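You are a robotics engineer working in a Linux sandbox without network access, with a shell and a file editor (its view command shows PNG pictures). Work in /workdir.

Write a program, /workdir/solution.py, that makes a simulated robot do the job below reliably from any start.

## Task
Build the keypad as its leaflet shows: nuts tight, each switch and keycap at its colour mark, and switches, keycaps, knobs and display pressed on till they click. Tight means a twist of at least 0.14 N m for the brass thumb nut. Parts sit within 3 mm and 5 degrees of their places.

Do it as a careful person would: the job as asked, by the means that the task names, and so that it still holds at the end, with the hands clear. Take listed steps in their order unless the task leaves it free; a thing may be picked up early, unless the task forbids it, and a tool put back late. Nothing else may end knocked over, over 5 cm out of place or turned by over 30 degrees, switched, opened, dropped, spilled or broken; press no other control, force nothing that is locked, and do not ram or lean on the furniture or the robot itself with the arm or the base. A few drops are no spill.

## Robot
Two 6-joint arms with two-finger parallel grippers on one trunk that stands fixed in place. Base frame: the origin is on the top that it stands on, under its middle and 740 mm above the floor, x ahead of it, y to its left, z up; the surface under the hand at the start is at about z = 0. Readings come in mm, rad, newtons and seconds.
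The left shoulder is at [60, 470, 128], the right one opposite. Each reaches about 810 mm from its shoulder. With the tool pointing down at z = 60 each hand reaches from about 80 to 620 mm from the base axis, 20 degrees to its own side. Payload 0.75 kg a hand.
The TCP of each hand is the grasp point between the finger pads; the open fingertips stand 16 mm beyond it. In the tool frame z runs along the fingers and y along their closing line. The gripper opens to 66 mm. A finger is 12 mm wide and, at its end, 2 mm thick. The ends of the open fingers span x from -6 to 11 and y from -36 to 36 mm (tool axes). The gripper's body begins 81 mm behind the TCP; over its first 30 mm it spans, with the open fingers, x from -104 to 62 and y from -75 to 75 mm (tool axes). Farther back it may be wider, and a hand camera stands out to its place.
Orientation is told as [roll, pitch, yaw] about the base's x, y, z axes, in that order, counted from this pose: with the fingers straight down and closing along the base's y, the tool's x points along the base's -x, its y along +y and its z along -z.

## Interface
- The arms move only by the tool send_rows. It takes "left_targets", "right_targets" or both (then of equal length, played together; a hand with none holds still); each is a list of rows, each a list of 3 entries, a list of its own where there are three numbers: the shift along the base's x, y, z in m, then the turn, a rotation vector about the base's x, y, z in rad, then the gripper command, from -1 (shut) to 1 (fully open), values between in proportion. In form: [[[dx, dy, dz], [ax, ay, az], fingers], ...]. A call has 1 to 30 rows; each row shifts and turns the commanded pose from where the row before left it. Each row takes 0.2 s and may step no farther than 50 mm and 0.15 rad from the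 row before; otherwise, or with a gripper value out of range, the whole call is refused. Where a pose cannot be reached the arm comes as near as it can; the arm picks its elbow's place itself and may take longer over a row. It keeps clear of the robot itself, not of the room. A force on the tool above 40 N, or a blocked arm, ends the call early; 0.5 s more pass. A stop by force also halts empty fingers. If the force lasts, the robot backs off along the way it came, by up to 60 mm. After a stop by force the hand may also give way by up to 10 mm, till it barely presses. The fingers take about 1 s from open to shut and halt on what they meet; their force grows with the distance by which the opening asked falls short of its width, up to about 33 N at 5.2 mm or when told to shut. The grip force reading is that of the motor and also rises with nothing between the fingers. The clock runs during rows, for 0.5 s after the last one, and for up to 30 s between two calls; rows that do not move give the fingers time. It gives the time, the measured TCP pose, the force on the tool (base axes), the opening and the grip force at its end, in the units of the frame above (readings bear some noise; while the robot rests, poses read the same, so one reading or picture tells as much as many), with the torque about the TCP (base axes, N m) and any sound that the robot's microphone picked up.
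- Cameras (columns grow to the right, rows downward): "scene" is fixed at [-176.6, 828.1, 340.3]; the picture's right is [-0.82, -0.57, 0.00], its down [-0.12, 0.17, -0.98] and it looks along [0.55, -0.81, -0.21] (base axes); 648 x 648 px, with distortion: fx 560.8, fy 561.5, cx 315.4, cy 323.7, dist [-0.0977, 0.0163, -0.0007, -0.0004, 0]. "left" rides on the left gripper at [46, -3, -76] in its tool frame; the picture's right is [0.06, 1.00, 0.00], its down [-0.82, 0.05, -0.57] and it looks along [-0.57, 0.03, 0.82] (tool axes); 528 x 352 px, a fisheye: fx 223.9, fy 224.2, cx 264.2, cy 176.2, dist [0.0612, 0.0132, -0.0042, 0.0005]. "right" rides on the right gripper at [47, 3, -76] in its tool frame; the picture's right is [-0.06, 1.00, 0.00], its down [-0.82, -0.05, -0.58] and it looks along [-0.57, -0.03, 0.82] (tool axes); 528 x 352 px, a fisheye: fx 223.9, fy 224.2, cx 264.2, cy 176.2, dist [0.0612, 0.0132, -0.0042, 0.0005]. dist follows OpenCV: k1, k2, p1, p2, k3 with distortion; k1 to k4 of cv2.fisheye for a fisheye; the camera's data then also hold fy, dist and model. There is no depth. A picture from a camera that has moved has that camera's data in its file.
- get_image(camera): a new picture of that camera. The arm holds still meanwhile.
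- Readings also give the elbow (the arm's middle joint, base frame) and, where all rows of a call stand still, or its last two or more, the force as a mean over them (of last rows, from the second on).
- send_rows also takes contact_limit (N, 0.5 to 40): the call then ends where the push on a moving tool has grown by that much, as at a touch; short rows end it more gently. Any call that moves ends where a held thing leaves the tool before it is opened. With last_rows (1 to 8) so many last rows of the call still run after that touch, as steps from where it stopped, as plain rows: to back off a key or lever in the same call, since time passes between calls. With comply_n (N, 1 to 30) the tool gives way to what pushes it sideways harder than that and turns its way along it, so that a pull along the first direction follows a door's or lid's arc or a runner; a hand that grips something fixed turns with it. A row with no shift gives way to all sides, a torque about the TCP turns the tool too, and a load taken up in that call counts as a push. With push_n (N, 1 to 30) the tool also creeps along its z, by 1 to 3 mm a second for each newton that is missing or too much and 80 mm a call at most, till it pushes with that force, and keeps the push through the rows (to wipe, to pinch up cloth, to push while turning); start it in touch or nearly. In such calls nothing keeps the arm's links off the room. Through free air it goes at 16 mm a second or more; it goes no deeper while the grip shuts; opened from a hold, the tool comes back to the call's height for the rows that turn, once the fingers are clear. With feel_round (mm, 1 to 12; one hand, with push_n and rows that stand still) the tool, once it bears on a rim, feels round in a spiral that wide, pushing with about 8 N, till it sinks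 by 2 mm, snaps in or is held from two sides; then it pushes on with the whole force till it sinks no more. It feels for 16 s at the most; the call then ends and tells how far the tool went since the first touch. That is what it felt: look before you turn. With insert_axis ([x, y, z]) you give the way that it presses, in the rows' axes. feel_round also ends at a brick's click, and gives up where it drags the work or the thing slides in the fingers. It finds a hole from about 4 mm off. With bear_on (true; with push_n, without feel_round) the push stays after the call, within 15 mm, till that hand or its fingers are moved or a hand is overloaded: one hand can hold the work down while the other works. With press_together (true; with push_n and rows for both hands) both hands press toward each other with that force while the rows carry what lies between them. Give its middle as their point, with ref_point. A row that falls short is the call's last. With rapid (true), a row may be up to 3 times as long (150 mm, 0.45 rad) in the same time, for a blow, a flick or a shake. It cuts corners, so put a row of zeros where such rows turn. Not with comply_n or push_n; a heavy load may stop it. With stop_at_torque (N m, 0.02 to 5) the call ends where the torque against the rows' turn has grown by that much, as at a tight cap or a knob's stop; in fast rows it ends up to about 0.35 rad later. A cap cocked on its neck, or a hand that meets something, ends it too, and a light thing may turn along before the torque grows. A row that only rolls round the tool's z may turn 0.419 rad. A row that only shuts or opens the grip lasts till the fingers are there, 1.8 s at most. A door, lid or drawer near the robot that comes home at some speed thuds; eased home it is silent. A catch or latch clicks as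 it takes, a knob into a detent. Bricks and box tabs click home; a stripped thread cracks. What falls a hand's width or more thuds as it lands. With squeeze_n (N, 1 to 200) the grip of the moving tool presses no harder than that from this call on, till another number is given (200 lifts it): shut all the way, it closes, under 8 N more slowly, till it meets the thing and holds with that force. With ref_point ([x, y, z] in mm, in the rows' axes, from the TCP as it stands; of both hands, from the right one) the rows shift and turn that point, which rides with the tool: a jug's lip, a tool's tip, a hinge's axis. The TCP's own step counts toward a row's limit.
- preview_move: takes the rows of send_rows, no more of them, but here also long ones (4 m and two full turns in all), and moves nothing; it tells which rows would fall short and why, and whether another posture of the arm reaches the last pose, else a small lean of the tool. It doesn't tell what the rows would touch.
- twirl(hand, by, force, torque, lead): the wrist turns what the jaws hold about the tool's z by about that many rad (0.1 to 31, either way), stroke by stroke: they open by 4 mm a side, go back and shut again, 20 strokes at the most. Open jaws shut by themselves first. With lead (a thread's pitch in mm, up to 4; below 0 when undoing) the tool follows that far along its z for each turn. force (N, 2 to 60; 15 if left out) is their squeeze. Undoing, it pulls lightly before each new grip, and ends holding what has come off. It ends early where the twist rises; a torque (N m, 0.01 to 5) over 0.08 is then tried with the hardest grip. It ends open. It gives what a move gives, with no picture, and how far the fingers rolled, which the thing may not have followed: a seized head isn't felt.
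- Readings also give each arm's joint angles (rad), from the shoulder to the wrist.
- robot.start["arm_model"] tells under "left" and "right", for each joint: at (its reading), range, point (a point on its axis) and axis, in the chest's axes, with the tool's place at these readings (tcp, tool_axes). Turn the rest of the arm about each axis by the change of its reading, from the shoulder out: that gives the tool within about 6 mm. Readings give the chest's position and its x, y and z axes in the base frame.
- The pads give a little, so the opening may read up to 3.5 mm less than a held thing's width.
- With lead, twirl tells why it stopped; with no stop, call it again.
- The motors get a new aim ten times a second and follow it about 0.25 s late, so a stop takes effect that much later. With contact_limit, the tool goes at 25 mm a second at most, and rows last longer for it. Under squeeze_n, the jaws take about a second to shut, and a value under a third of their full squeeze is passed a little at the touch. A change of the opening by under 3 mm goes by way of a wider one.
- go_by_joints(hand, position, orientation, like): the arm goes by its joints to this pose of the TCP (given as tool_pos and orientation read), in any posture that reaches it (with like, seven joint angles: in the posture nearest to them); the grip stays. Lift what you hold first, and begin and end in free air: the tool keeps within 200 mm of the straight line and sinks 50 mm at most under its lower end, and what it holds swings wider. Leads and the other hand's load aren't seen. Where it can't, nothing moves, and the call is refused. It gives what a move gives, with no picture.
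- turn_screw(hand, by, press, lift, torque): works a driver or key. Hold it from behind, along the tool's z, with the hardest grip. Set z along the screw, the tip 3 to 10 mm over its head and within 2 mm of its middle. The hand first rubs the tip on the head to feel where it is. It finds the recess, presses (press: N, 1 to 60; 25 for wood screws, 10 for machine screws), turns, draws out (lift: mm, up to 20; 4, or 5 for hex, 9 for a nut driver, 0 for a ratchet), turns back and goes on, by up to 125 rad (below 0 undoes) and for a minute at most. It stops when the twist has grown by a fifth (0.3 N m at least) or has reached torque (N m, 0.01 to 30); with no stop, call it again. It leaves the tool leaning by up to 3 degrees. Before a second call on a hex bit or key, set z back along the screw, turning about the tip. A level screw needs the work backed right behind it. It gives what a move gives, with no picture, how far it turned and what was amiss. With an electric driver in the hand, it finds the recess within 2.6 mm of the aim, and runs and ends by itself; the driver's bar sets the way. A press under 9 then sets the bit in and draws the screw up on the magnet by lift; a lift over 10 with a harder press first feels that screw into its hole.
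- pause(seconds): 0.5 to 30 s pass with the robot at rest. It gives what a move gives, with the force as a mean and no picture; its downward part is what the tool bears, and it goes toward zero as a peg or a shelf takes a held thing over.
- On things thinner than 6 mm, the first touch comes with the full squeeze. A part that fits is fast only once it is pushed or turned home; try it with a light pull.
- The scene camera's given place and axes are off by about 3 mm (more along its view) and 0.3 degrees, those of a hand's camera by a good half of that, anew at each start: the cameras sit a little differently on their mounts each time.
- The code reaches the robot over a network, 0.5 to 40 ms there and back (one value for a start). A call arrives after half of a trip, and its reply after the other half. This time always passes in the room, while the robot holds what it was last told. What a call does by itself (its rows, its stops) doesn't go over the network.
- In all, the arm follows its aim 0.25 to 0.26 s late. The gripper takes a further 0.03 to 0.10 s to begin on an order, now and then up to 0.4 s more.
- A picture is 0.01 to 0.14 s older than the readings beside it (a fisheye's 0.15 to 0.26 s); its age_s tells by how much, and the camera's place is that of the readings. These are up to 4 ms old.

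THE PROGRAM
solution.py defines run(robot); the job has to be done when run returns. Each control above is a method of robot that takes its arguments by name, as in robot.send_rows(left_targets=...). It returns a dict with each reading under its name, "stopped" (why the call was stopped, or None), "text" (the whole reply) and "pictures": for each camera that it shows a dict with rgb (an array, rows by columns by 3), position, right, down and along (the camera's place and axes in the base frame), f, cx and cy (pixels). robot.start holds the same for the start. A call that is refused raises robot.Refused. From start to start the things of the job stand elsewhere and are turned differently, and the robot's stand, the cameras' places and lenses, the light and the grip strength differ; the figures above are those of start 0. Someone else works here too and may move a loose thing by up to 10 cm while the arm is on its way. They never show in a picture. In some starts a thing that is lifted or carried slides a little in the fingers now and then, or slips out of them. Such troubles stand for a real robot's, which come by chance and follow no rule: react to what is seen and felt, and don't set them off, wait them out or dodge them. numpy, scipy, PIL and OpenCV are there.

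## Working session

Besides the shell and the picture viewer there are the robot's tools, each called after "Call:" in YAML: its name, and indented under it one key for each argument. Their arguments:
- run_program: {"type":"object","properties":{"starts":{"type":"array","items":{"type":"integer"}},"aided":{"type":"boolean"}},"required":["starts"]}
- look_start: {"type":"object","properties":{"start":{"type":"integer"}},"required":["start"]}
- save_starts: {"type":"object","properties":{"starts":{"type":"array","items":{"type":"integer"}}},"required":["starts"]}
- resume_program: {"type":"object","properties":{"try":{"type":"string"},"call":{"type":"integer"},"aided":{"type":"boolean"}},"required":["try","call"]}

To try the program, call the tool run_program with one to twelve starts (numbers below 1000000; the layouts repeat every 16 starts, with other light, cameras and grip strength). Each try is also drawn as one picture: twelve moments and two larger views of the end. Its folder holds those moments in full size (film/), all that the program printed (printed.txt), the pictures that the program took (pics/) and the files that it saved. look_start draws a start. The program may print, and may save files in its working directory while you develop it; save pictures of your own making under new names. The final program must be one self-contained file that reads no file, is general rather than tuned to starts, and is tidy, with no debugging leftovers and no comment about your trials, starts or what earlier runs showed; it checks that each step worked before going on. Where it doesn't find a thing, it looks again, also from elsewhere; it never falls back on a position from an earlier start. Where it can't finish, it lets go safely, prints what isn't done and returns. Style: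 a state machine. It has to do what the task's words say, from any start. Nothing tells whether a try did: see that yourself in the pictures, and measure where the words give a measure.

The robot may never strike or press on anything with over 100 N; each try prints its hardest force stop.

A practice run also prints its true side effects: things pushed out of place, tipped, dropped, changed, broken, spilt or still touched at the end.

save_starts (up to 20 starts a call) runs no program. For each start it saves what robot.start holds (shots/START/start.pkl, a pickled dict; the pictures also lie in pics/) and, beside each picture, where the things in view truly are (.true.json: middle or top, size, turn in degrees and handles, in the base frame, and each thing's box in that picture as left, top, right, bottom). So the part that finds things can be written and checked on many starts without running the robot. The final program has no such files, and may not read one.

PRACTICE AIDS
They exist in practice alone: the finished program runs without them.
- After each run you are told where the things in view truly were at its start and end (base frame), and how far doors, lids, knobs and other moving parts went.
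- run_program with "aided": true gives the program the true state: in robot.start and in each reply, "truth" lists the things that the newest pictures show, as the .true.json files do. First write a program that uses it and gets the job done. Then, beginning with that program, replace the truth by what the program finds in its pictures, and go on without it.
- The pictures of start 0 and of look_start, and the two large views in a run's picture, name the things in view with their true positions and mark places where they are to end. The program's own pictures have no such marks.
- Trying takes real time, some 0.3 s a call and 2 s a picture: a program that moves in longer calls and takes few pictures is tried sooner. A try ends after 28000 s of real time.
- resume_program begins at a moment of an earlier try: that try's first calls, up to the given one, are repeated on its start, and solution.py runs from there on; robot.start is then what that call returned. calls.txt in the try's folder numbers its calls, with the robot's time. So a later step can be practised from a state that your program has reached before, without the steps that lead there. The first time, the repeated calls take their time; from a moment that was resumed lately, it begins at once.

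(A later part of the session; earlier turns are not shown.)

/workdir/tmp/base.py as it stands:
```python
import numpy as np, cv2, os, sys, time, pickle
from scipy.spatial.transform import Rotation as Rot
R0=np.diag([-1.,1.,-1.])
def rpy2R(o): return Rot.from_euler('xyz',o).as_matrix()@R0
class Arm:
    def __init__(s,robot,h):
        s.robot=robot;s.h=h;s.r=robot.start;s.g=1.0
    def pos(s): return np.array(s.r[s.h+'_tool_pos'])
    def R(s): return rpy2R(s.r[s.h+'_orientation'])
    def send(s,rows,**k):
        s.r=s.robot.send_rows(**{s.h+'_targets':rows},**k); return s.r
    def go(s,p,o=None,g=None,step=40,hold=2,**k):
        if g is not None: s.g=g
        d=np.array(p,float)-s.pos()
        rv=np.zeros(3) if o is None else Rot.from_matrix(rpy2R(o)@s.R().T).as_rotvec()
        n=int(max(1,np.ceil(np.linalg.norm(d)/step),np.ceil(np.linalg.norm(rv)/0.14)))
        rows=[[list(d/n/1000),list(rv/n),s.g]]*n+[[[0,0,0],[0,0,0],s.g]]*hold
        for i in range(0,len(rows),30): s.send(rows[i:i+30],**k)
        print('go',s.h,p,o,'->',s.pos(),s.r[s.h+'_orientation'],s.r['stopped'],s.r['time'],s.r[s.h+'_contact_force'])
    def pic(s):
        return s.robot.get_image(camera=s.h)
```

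Call:
run_program:
  starts: [2]
  aided: true

```text
start 2: the program ran to its end; ended at 15 s after 21 calls; force stops 0; side effects: none; picture: runs/003_start2/film.png
truly, at the start (base frame, mm): keypad case middle [275.0, 1.0, 20.0], turned -88.0 degrees; keypad circuit board middle [256.0, 281.0, 29.0], turned -88.0 degrees; damper frame middle [337.0, 284.0, 22.0], turned -88.0 degrees; switch plate middle [401.0, 286.0, 21.0], turned -88.0 degrees; brass thumb nut middle [405.0, -168.0, 15.0], turned 97.0 degrees; brass thumb nut middle [391.0, -222.0, 15.0], turned -88.0 degrees; red key switch middle [229.0, -314.0, 15.0], turned 103.0 degrees; brown key switch middle [176.0, -125.0, 7.0], turned 34.0 degrees; blue key switch middle [41.0, -315.0, 7.0], turned -144.0 degrees; white key switch middle [87.0, -187.0, 7.0], turned -8.0 degrees; green key switch middle [284.0, -352.0, 15.0], turned -88.0 degrees; yellow key switch middle [198.0, -198.0, 7.0], turned 116.0 degrees; red keycap middle [320.0, -170.0, 13.0], turned -101.0 degrees; brown keycap middle [338.0, -354.0, 13.0], turned -88.0 degrees; blue keycap middle [301.0, -269.0, 13.0], turned -39.0 degrees; white keycap middle [215.0, -483.0, 5.0], turned -72.0 degrees
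truly, at the end (base frame, mm): keypad case middle [275.0, 1.0, 20.0], turned -88.0 degrees; keypad circuit board middle [256.0, 281.0, 29.0], turned -88.0 degrees; damper frame middle [337.0, 284.0, 22.0], turned -88.0 degrees; switch plate middle [401.0, 286.0, 21.0], turned -88.0 degrees; brass thumb nut middle [391.0, -222.0, 15.0], turned -88.0 degrees; red key switch middle [229.0, -314.0, 15.0], turned 103.0 degrees; brown key switch middle [176.0, -125.0, 7.0], turned 34.0 degrees; blue key switch middle [41.0, -315.0, 7.0], turned -144.0 degrees; white key switch middle [87.0, -187.0, 7.0], turned -8.0 degrees; green key switch middle [284.0, -352.0, 15.0], turned -88.0 degrees; yellow key switch middle [198.0, -198.0, 7.0], turned 116.0 degrees; red keycap middle [320.0, -170.0, 13.0], turned -101.0 degrees; brown keycap middle [338.0, -354.0, 13.0], turned -88.0 degrees; blue keycap middle [301.0, -269.0, 13.0], turned -39.0 degrees; white keycap middle [215.0, -483.0, 5.0], turned -72.0 degrees; green keycap middle [354.0, -154.0, 13.0], turned 3.0 degrees
_orientation: [0.002, 0.019, -0.002]
left_contact_force: [0.9, -0.4, 1.2]
left_mean force: [0.7, -0.16, 0.52]
left_torque: [0.01, 0.0, 0.02]
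left_opening: 66.0
left_finger_force: 0.0
left_joint angles: [0.007, -0.065, 0.0, 1.562, -0.002, 1.663, 0.003]
left_elbow: [100.0, 472.6, 429.2]
right_tool_pos: [328.1, -302.1, 217.7]
right_orientation: [-0.009, 0.005, 0.0]
right_contact_force: [-1.2, -0.4, -1.1]
right_mean force: [-1.8, -1.36, -1.5]
right_torque: [0.02, 0.02, 0.01]
right_opening: 66.1
right_finger_force: 0.1
right_joint angles: [0.564, -0.134, 0.0, 1.758, -0.005, 1.527, 0.562]
right_elbow: [75.9, -459.5, 432.6]
right joints allow a turn about the tool's z of: [2.443, -3.491]
chest position: [-0.0, -0.1, 128.0]
chest axes: [[1.0, 0.0, 0.0], [0.0, 1.0, 0.0], [0.0, 0.0, 1.0]]
dict_keys(['stopped', 'text', 'time', 'left_tool_pos', 'left_orientation', 'left_contact_force', 'left_mean force', 'left_torque', 'left_opening', 'left_finger_force', 'left_joint angles', 'left_elbow', 'right_tool_pos', 'right_orientation', 'right_contact_force', 'right_mean force', 'right_torque', 'right_opening', 'right_finger_force', 'right_joint angles', 'right_elbow', "right joints allow a turn about the tool's z of", 'chest position', 'chest axes', 'truth', 'pictures']) dict_keys([]) 3.388315200805664
go right [400, 0, 250] [0, -0.4, 0] -> [398.2 -17.7 243.3] [-0.009, -0.377, 0.004] None 4.4 [-1.0, -1.9, -0.8]
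taken dict_keys(['stopped', 'text', 'taken', 'truth', 'pictures']) 2.4016571044921875
go right [500, 120, 230] [0, -0.4, 0] -> [398.3 -17.5 243.5] [-0.009, -0.379, 0.002] None 5.1 [-1.4, -2.2, 0.1]
go right [500, 40, 230] [0, -0.4, 0] -> [398.7 -16.6 244.3] [-0.003, -0.382, 0.003] None 5.9 [-0.2, -0.4, 1.0]
go right [500, -40, 230] [0, -0.4, 0] -> [407.7 -19.7 243.2] [0.0, -0.386, 0.002] None 6.7 [0.3, -0.8, 1.8]
go right [500, -120, 230] [0, -0.4, 0] -> [ 502.9 -120.4  217. ] [-0.017, -0.38, 0.002] None 8.5 [4.6, 4.3, 1.9]
go right [480, -120, 140] [0, -0.4, 0] -> [ 478.  -122.5  141.4] [-0.005, -0.401, 0.007] None 10.1 [5.0, 3.5, 0.5]
go right [480, -40, 140] [0, -0.4, 0] -> [477.8 -40.8 148.3] [0.005, -0.41, 0.0] None 11.7 [-4.2, -5.1, -0.6]
go right [480, 40, 140] [0, -0.4, 0] -> [477.3  -7.7 140.6] [0.005, -0.407, -0.005] None 12.7 [-2.3, -2.0, 0.7]
go right [480, 120, 140] [0, -0.4, 0] -> [477.9  -6.8 143.6] [0.012, -0.412, -0.009] None 13.4 [-0.8, -1.8, 0.2]
go right [300, 0, 200] [0, 0, 0] -> [300.4   1.2 193. ] [-0.023, 0.004, 0.0] None 15.4 [0.0, -0.9, -1.2]
```

```bash
cd /workdir; ls -R runs/003_start2; head -30 runs/003_start2/printed.txt; cat runs/003_start2/calls.txt | cut -c1-200 | head -8
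```

```text
runs/003_start2:
calls.txt
film
film.png
pics
printed.txt
solution.py

runs/003_start2/film:
00_0s.png
01_0s.png
02_5s.png
03_5s.png
04_5s.png
05_5s.png
06_12s.png
07_12s.png
08_12s.png
09_12s.png
10_15s.png
11_15s.png

runs/003_start2/pics:
000_left.json
000_left.png
000_right.json
000_right.png
000_scene.json
000_scene.png
003_right.json
003_right.png
006_right.json
006_right.png
008_right.json
008_right.png
010_right.json
010_right.png
012_right.json
012_right.png
014_right.json
014_right.png
017_right.json
017_right.png
019_right.json
019_right.png
021_right.json
021_right.png
023_right.json
023_right.png
/workdir/runs/003_start2 ['.link', 'solution.py', 'printed.txt', 'pics'] 3.13.15 (main, Aug  5 2026, 12:25:43) [GCC 15.3.0] True
['Refused', 'start']
go right [330, -300, 220] [0, 0, 0] -> [ 328.1 -302.1  217.7] [-0.009, 0.005, 0.0] None 2.0 [-1.2, -0.4, -1.1]
time: 2.0
left_tool_pos: [395.7, 468.3, 253.3]
left_orientation: [0.002, 0.019, -0.002]
left_contact_force: [0.9, -0.4, 1.2]
left_mean force: [0.7, -0.16, 0.52]
left_torque: [0.01, 0.0, 0.02]
left_opening: 66.0
left_finger_force: 0.0
left_joint angles: [0.007, -0.065, 0.0, 1.562, -0.002, 1.663, 0.003]
left_elbow: [100.0, 472.6, 429.2]
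right_tool_pos: [328.1, -302.1, 217.7]
right_orientation: [-0.009, 0.005, 0.0]
right_contact_force: [-1.2, -0.4, -1.1]
right_mean force: [-1.8, -1.36, -1.5]
right_torque: [0.02, 0.02, 0.01]
right_opening: 66.1
right_finger_force: 0.1
right_joint angles: [0.564, -0.134, 0.0, 1.758, -0.005, 1.527, 0.562]
right_elbow: [75.9, -459.5, 432.6]
right joints allow a turn about the tool's z of: [2.443, -3.491]
chest position: [-0.0, -0.1, 128.0]
chest axes: [[1.0, 0.0, 0.0], [0.0, 1.0, 0.0], [0.0, 0.0, 1.0]]
dict_keys(['stopped', 'text', 'time', 'left_tool_pos', 'left_orientation', 'left_contact_force', 'left_mean force', 'left_torque', 'left_opening', 'left_finger_force', 'left_joint angles', 'left_elbow', 'right_tool_pos', 'right_orientation', 'right_contact_force', 'right_mean force', 'right_torque', 'right_opening', 'right_finger_force', 'right_joint angles', 'right_elbow', "right joints allow a turn about the tool's z of", 'chest position', 'chest axes', 'truth', 'pictures']) dict_keys([]) 3.388315200805664
go right [400, 0, 250] [0, -0.4, 0] -> [398.2 -17.7 243.3] [-0.009, -0.377, 0.004] None 4.4 [-1.0, -1.9, -0.8]
taken dict_keys(['stopped', 'text', 'taken', 'truth', 'pictures']) 2.4016571044921875
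go right [500, 120, 230] [0, -0.4, 0] -> [398.3 -17.5 243.5] [-0.009, -0.379, 0.002] None 5.1 [-1.4, -2.2, 0.1]
go right [500, 40, 230] [0, -0.4, 0] -> [398.7 -16.6 244.3] [-0.003, -0.382, 0.003] None 5.9 [-0.2, -0.4, 1.0]
1 2.0 s send_rows
2 4.4 s send_rows
3 4.4 s get_image
4 5.1 s send_rows
5 5.2 s get_image
6 5.9 s send_rows
7 5.9 s get_image
8 6.7 s send_rows
```

View /workdir/runs/003_start2/film.png

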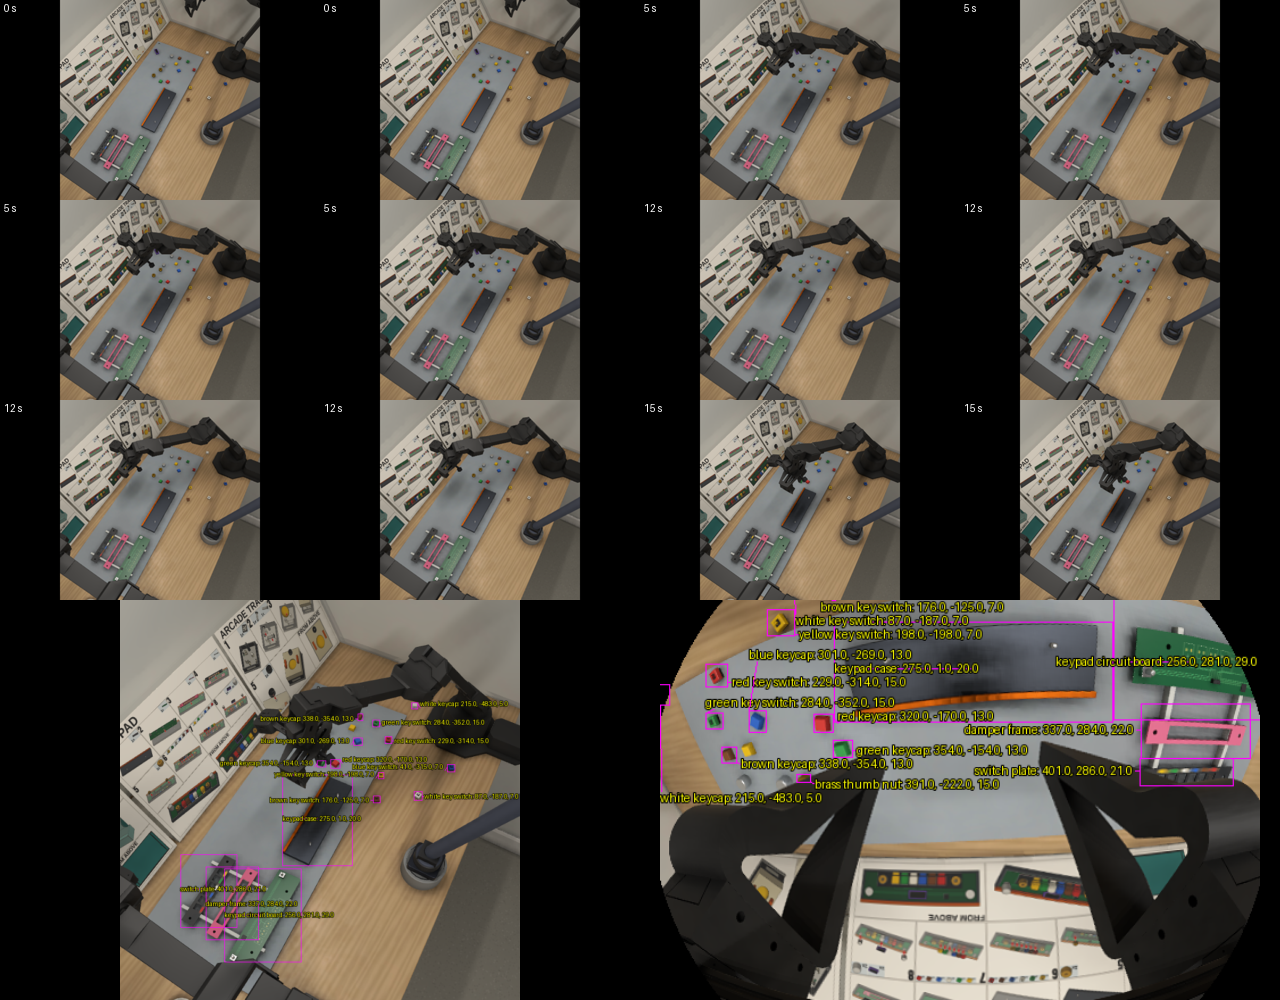

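```bash
cd /workdir; cat > tmp/mont.py <<'E'
import sys,cv2,numpy as np
# usage: mont.py out cols scale rot files...
out,cols,sc,rot=sys.argv[1],int(sys.argv[2]),float(sys.argv[3]),int(sys.argv[4])
ims=[]
for f in sys.argv[5:]:
    im=cv2.imread(f)
    if rot: im=im[::-1,::-1]
    im=cv2.resize(im,None,fx=sc,fy=sc,interpolation=cv2.INTER_CUBIC if sc>1 else cv2.INTER_AREA)
    cv2.putText(im,f.split('/')[-1][:-4],(3,14),0,0.45,(0,255,255),1)
    ims.append(im)
H=max(i.shape[0] for i in ims);W=max(i.shape[1] for i in ims)
ims=[cv2.copyMakeBorder(i,0,H-i.shape[0],0,W-i.shape[1],0) for i in ims]
while len(ims)%cols: ims.append(np.zeros_like(ims[0]))
cv2.imwrite(out,np.vstack([np.hstack(ims[i:i+cols]) for i in range(0,len(ims),cols)]))
E
python3 - <<'E'
import cv2,numpy as np
ims=[cv2.resize(cv2.imread(f'/workdir/runs/003_start2/pics/{n}_right.png')[::-1,::-1][40:330,110:430],None,fx=2.4,fy=2.4,interpolation=cv2.INTER_CUBIC) for n in ('012','019')]
cv2.imwrite('/workdir/tmp/a.png',np.hstack(ims))
E
```

```text
(no output)
```

View /workdir/tmp/a.png

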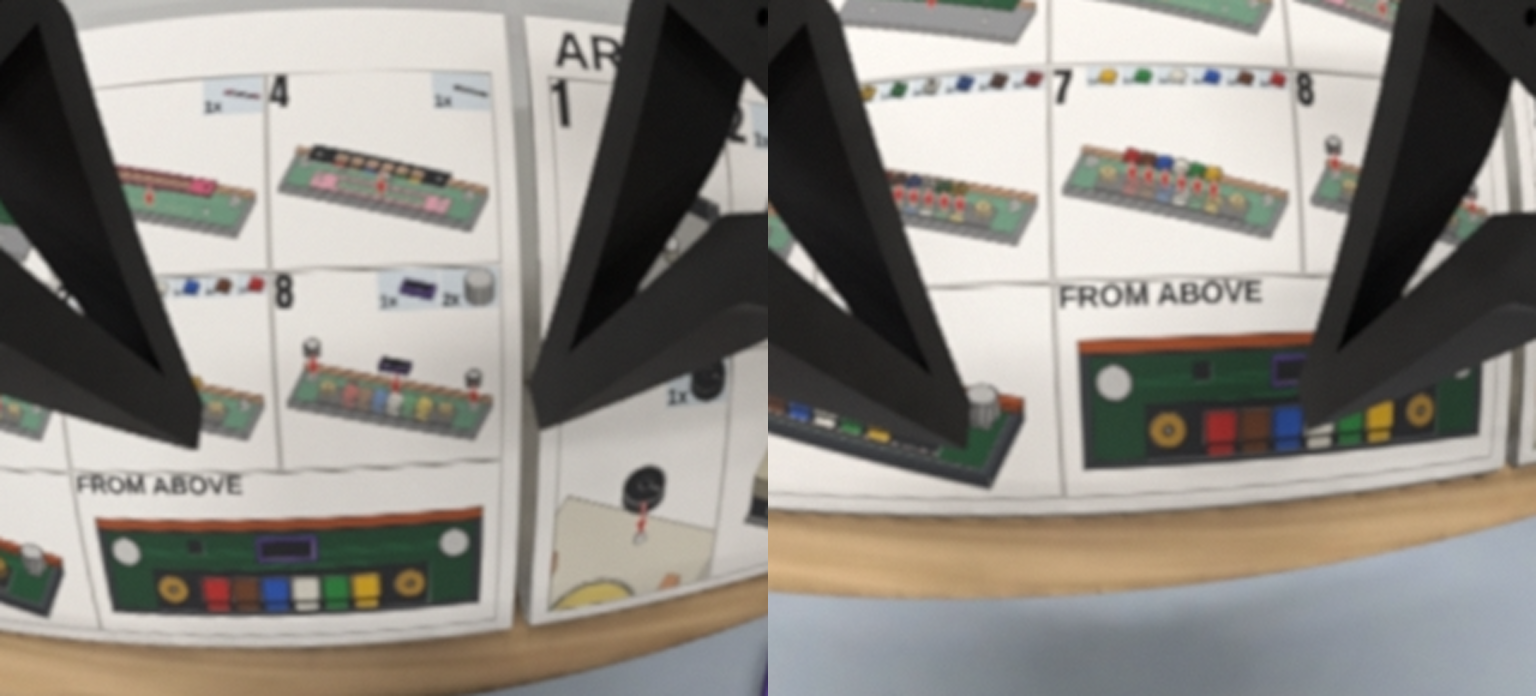

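View /workdir/tmp/sheet1.png

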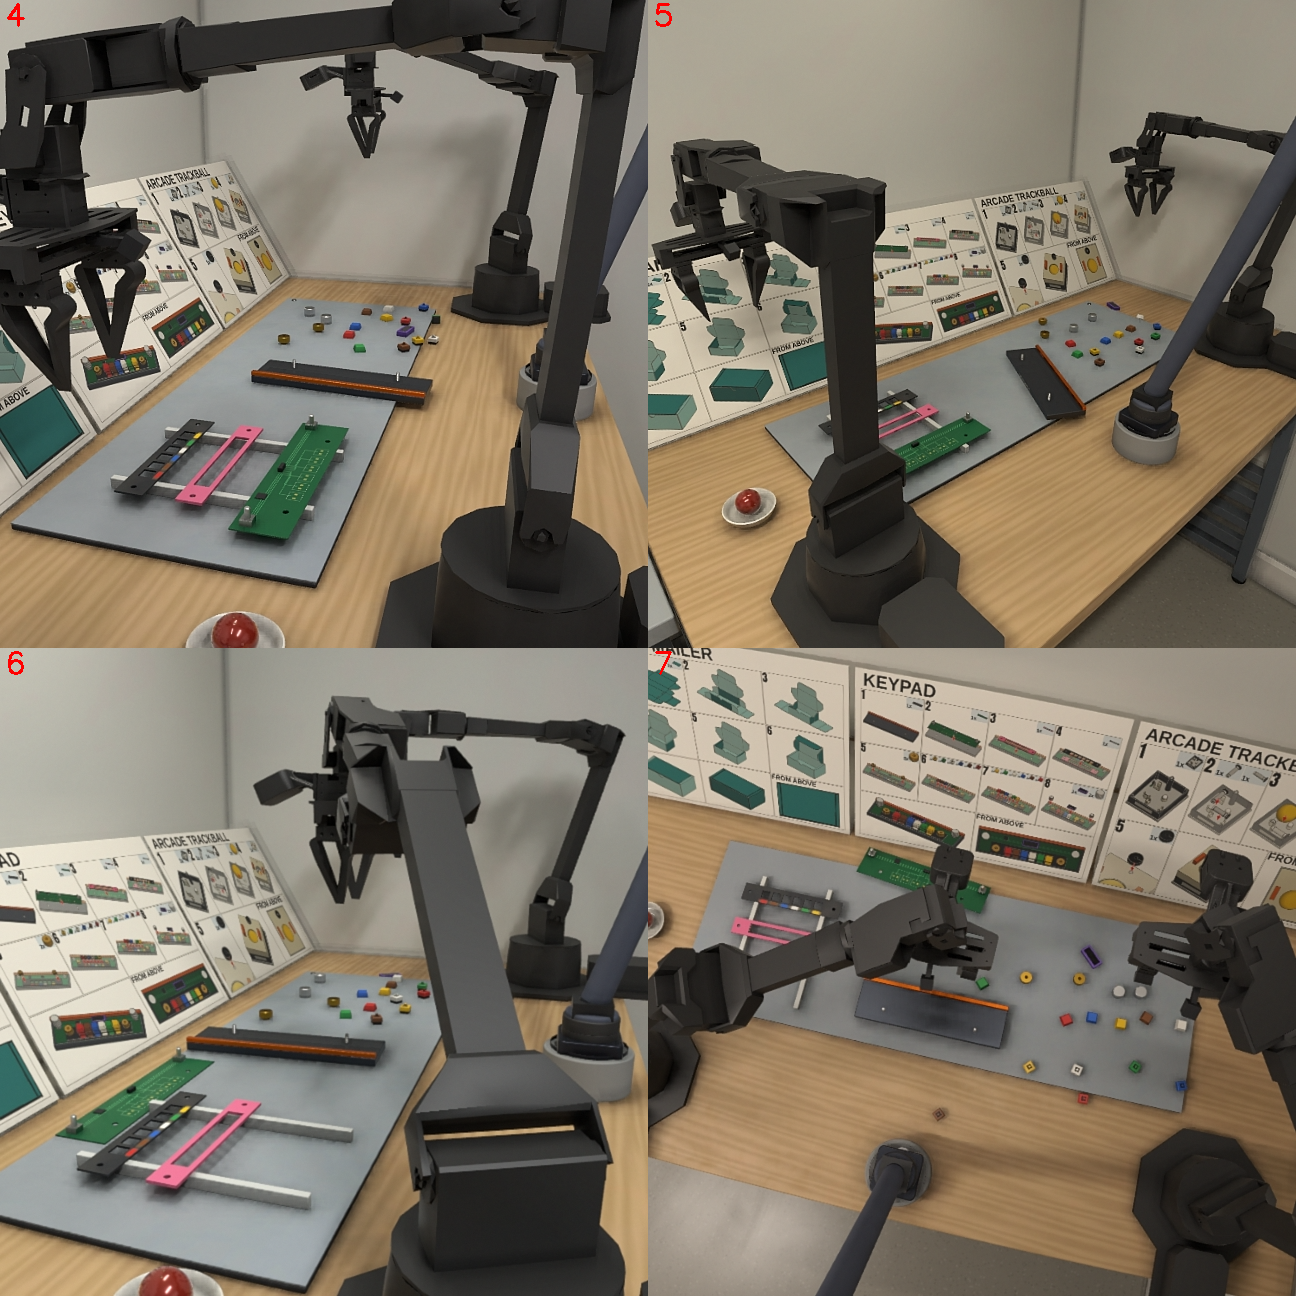

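View /workdir/tmp/sheet2.png

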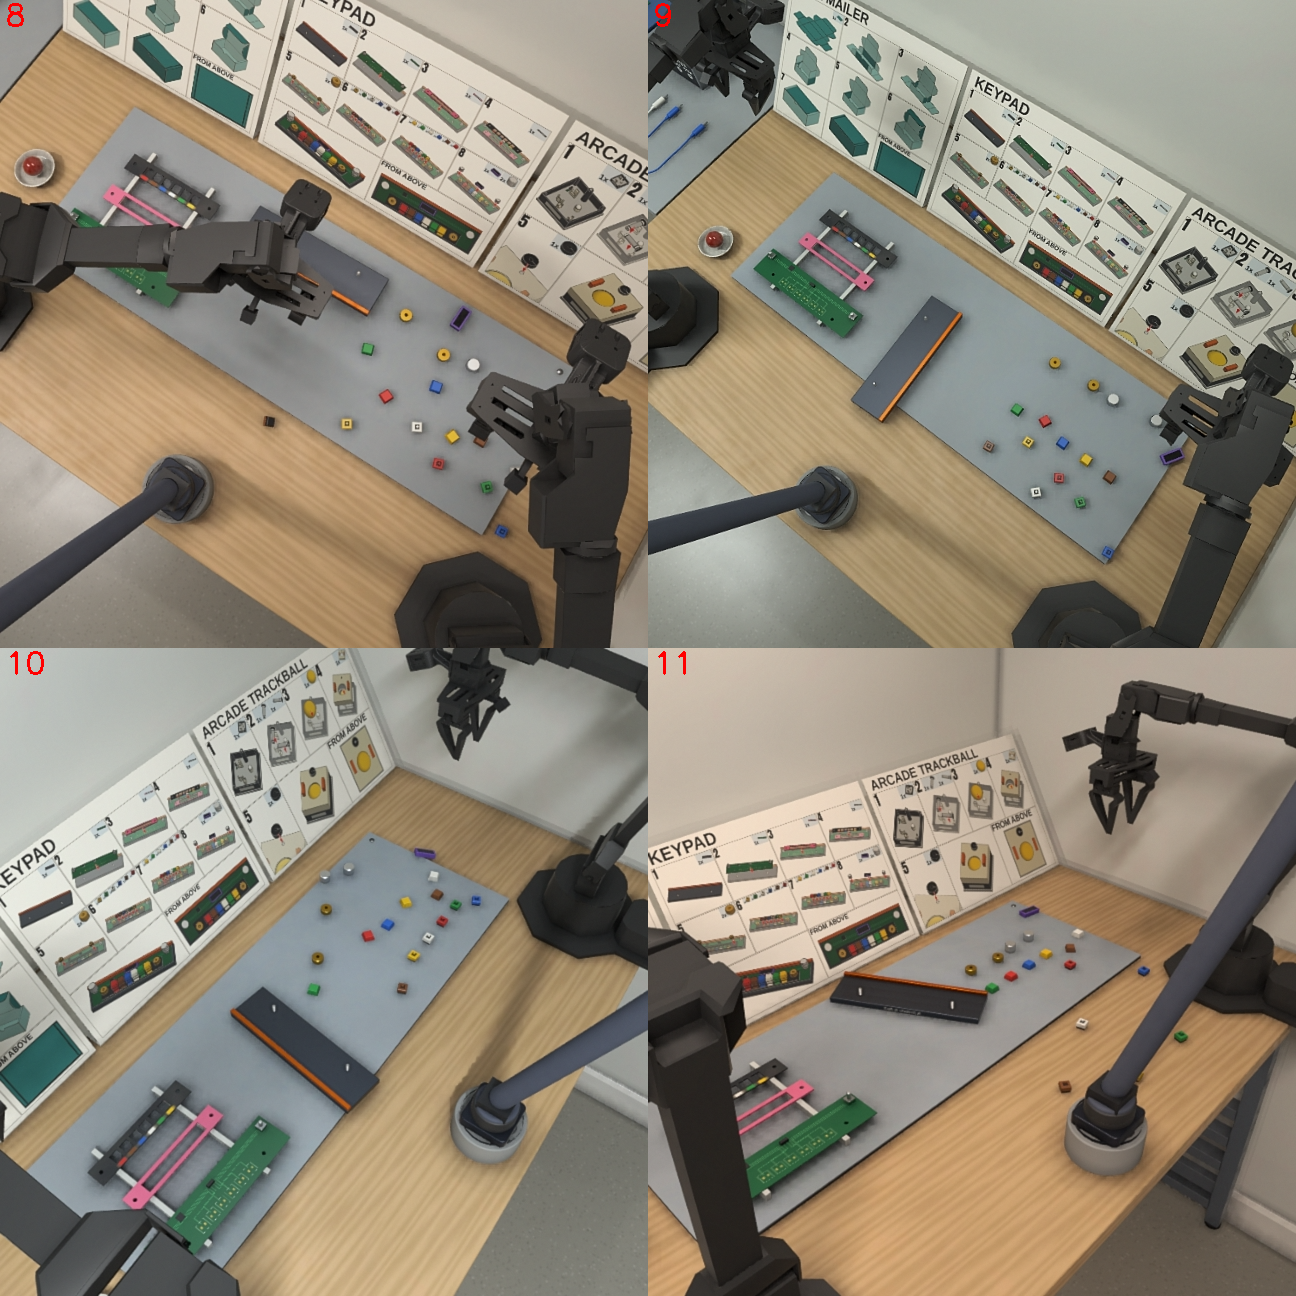

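View /workdir/tmp/sheet3.png

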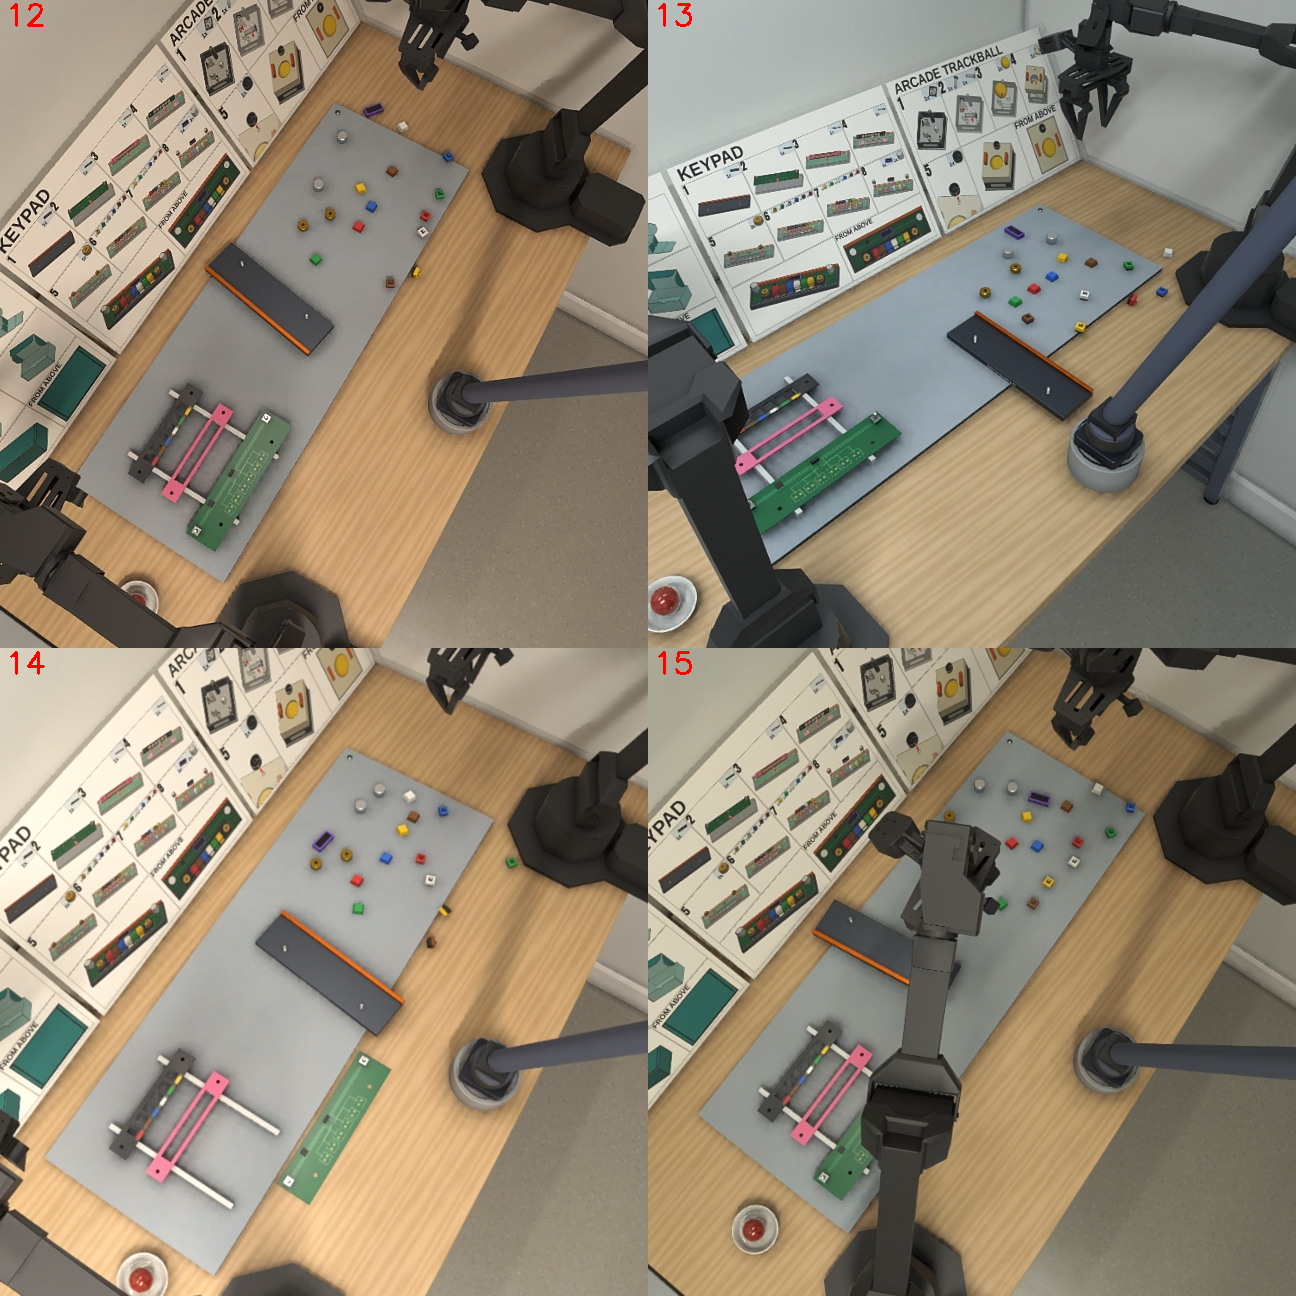

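```bash
cd /workdir
cat tmp/base.py > solution.py; cat >> solution.py <<'E'
def run(robot):
    R=Arm(robot,'right')
    print('T0',time.time())
    R.go([300,-150,80],[0,0,0])
    def st(d,n=1,hold=2,rv=(0,0,0),**k):
        t=time.time();p=R.pos();t0=R.r['time']
        r=R.send([[[x/1000/n for x in d],list(rv),1]]*n+[[[0,0,0],[0,0,0],1]]*hold,**k)
        print(d,n,hold,k,'->',np.round(R.pos()-p,1),R.pos(),r['right_orientation'],r['right_contact_force'],r['right_joint angles'],round(r['time']-t0,2),round(time.time()-t,2))
    for i in range(4): st([0,0,0])
    st([0,0,0],hold=20)
    for ax in range(3):
        for s in (1,-1):
            for i in range(6):
                d=[0,0,0];d[ax]=s*1.0
                st(d,hold=0)
    for ax in range(3):
        for s in (1,-1):
            d=[0,0,0];d[ax]=s*20.0
            st(d,hold=0); st([0,0,0],hold=0); st([0,0,0],hold=4)
    print('T1',time.time())
E
```

```text
(no output)
```

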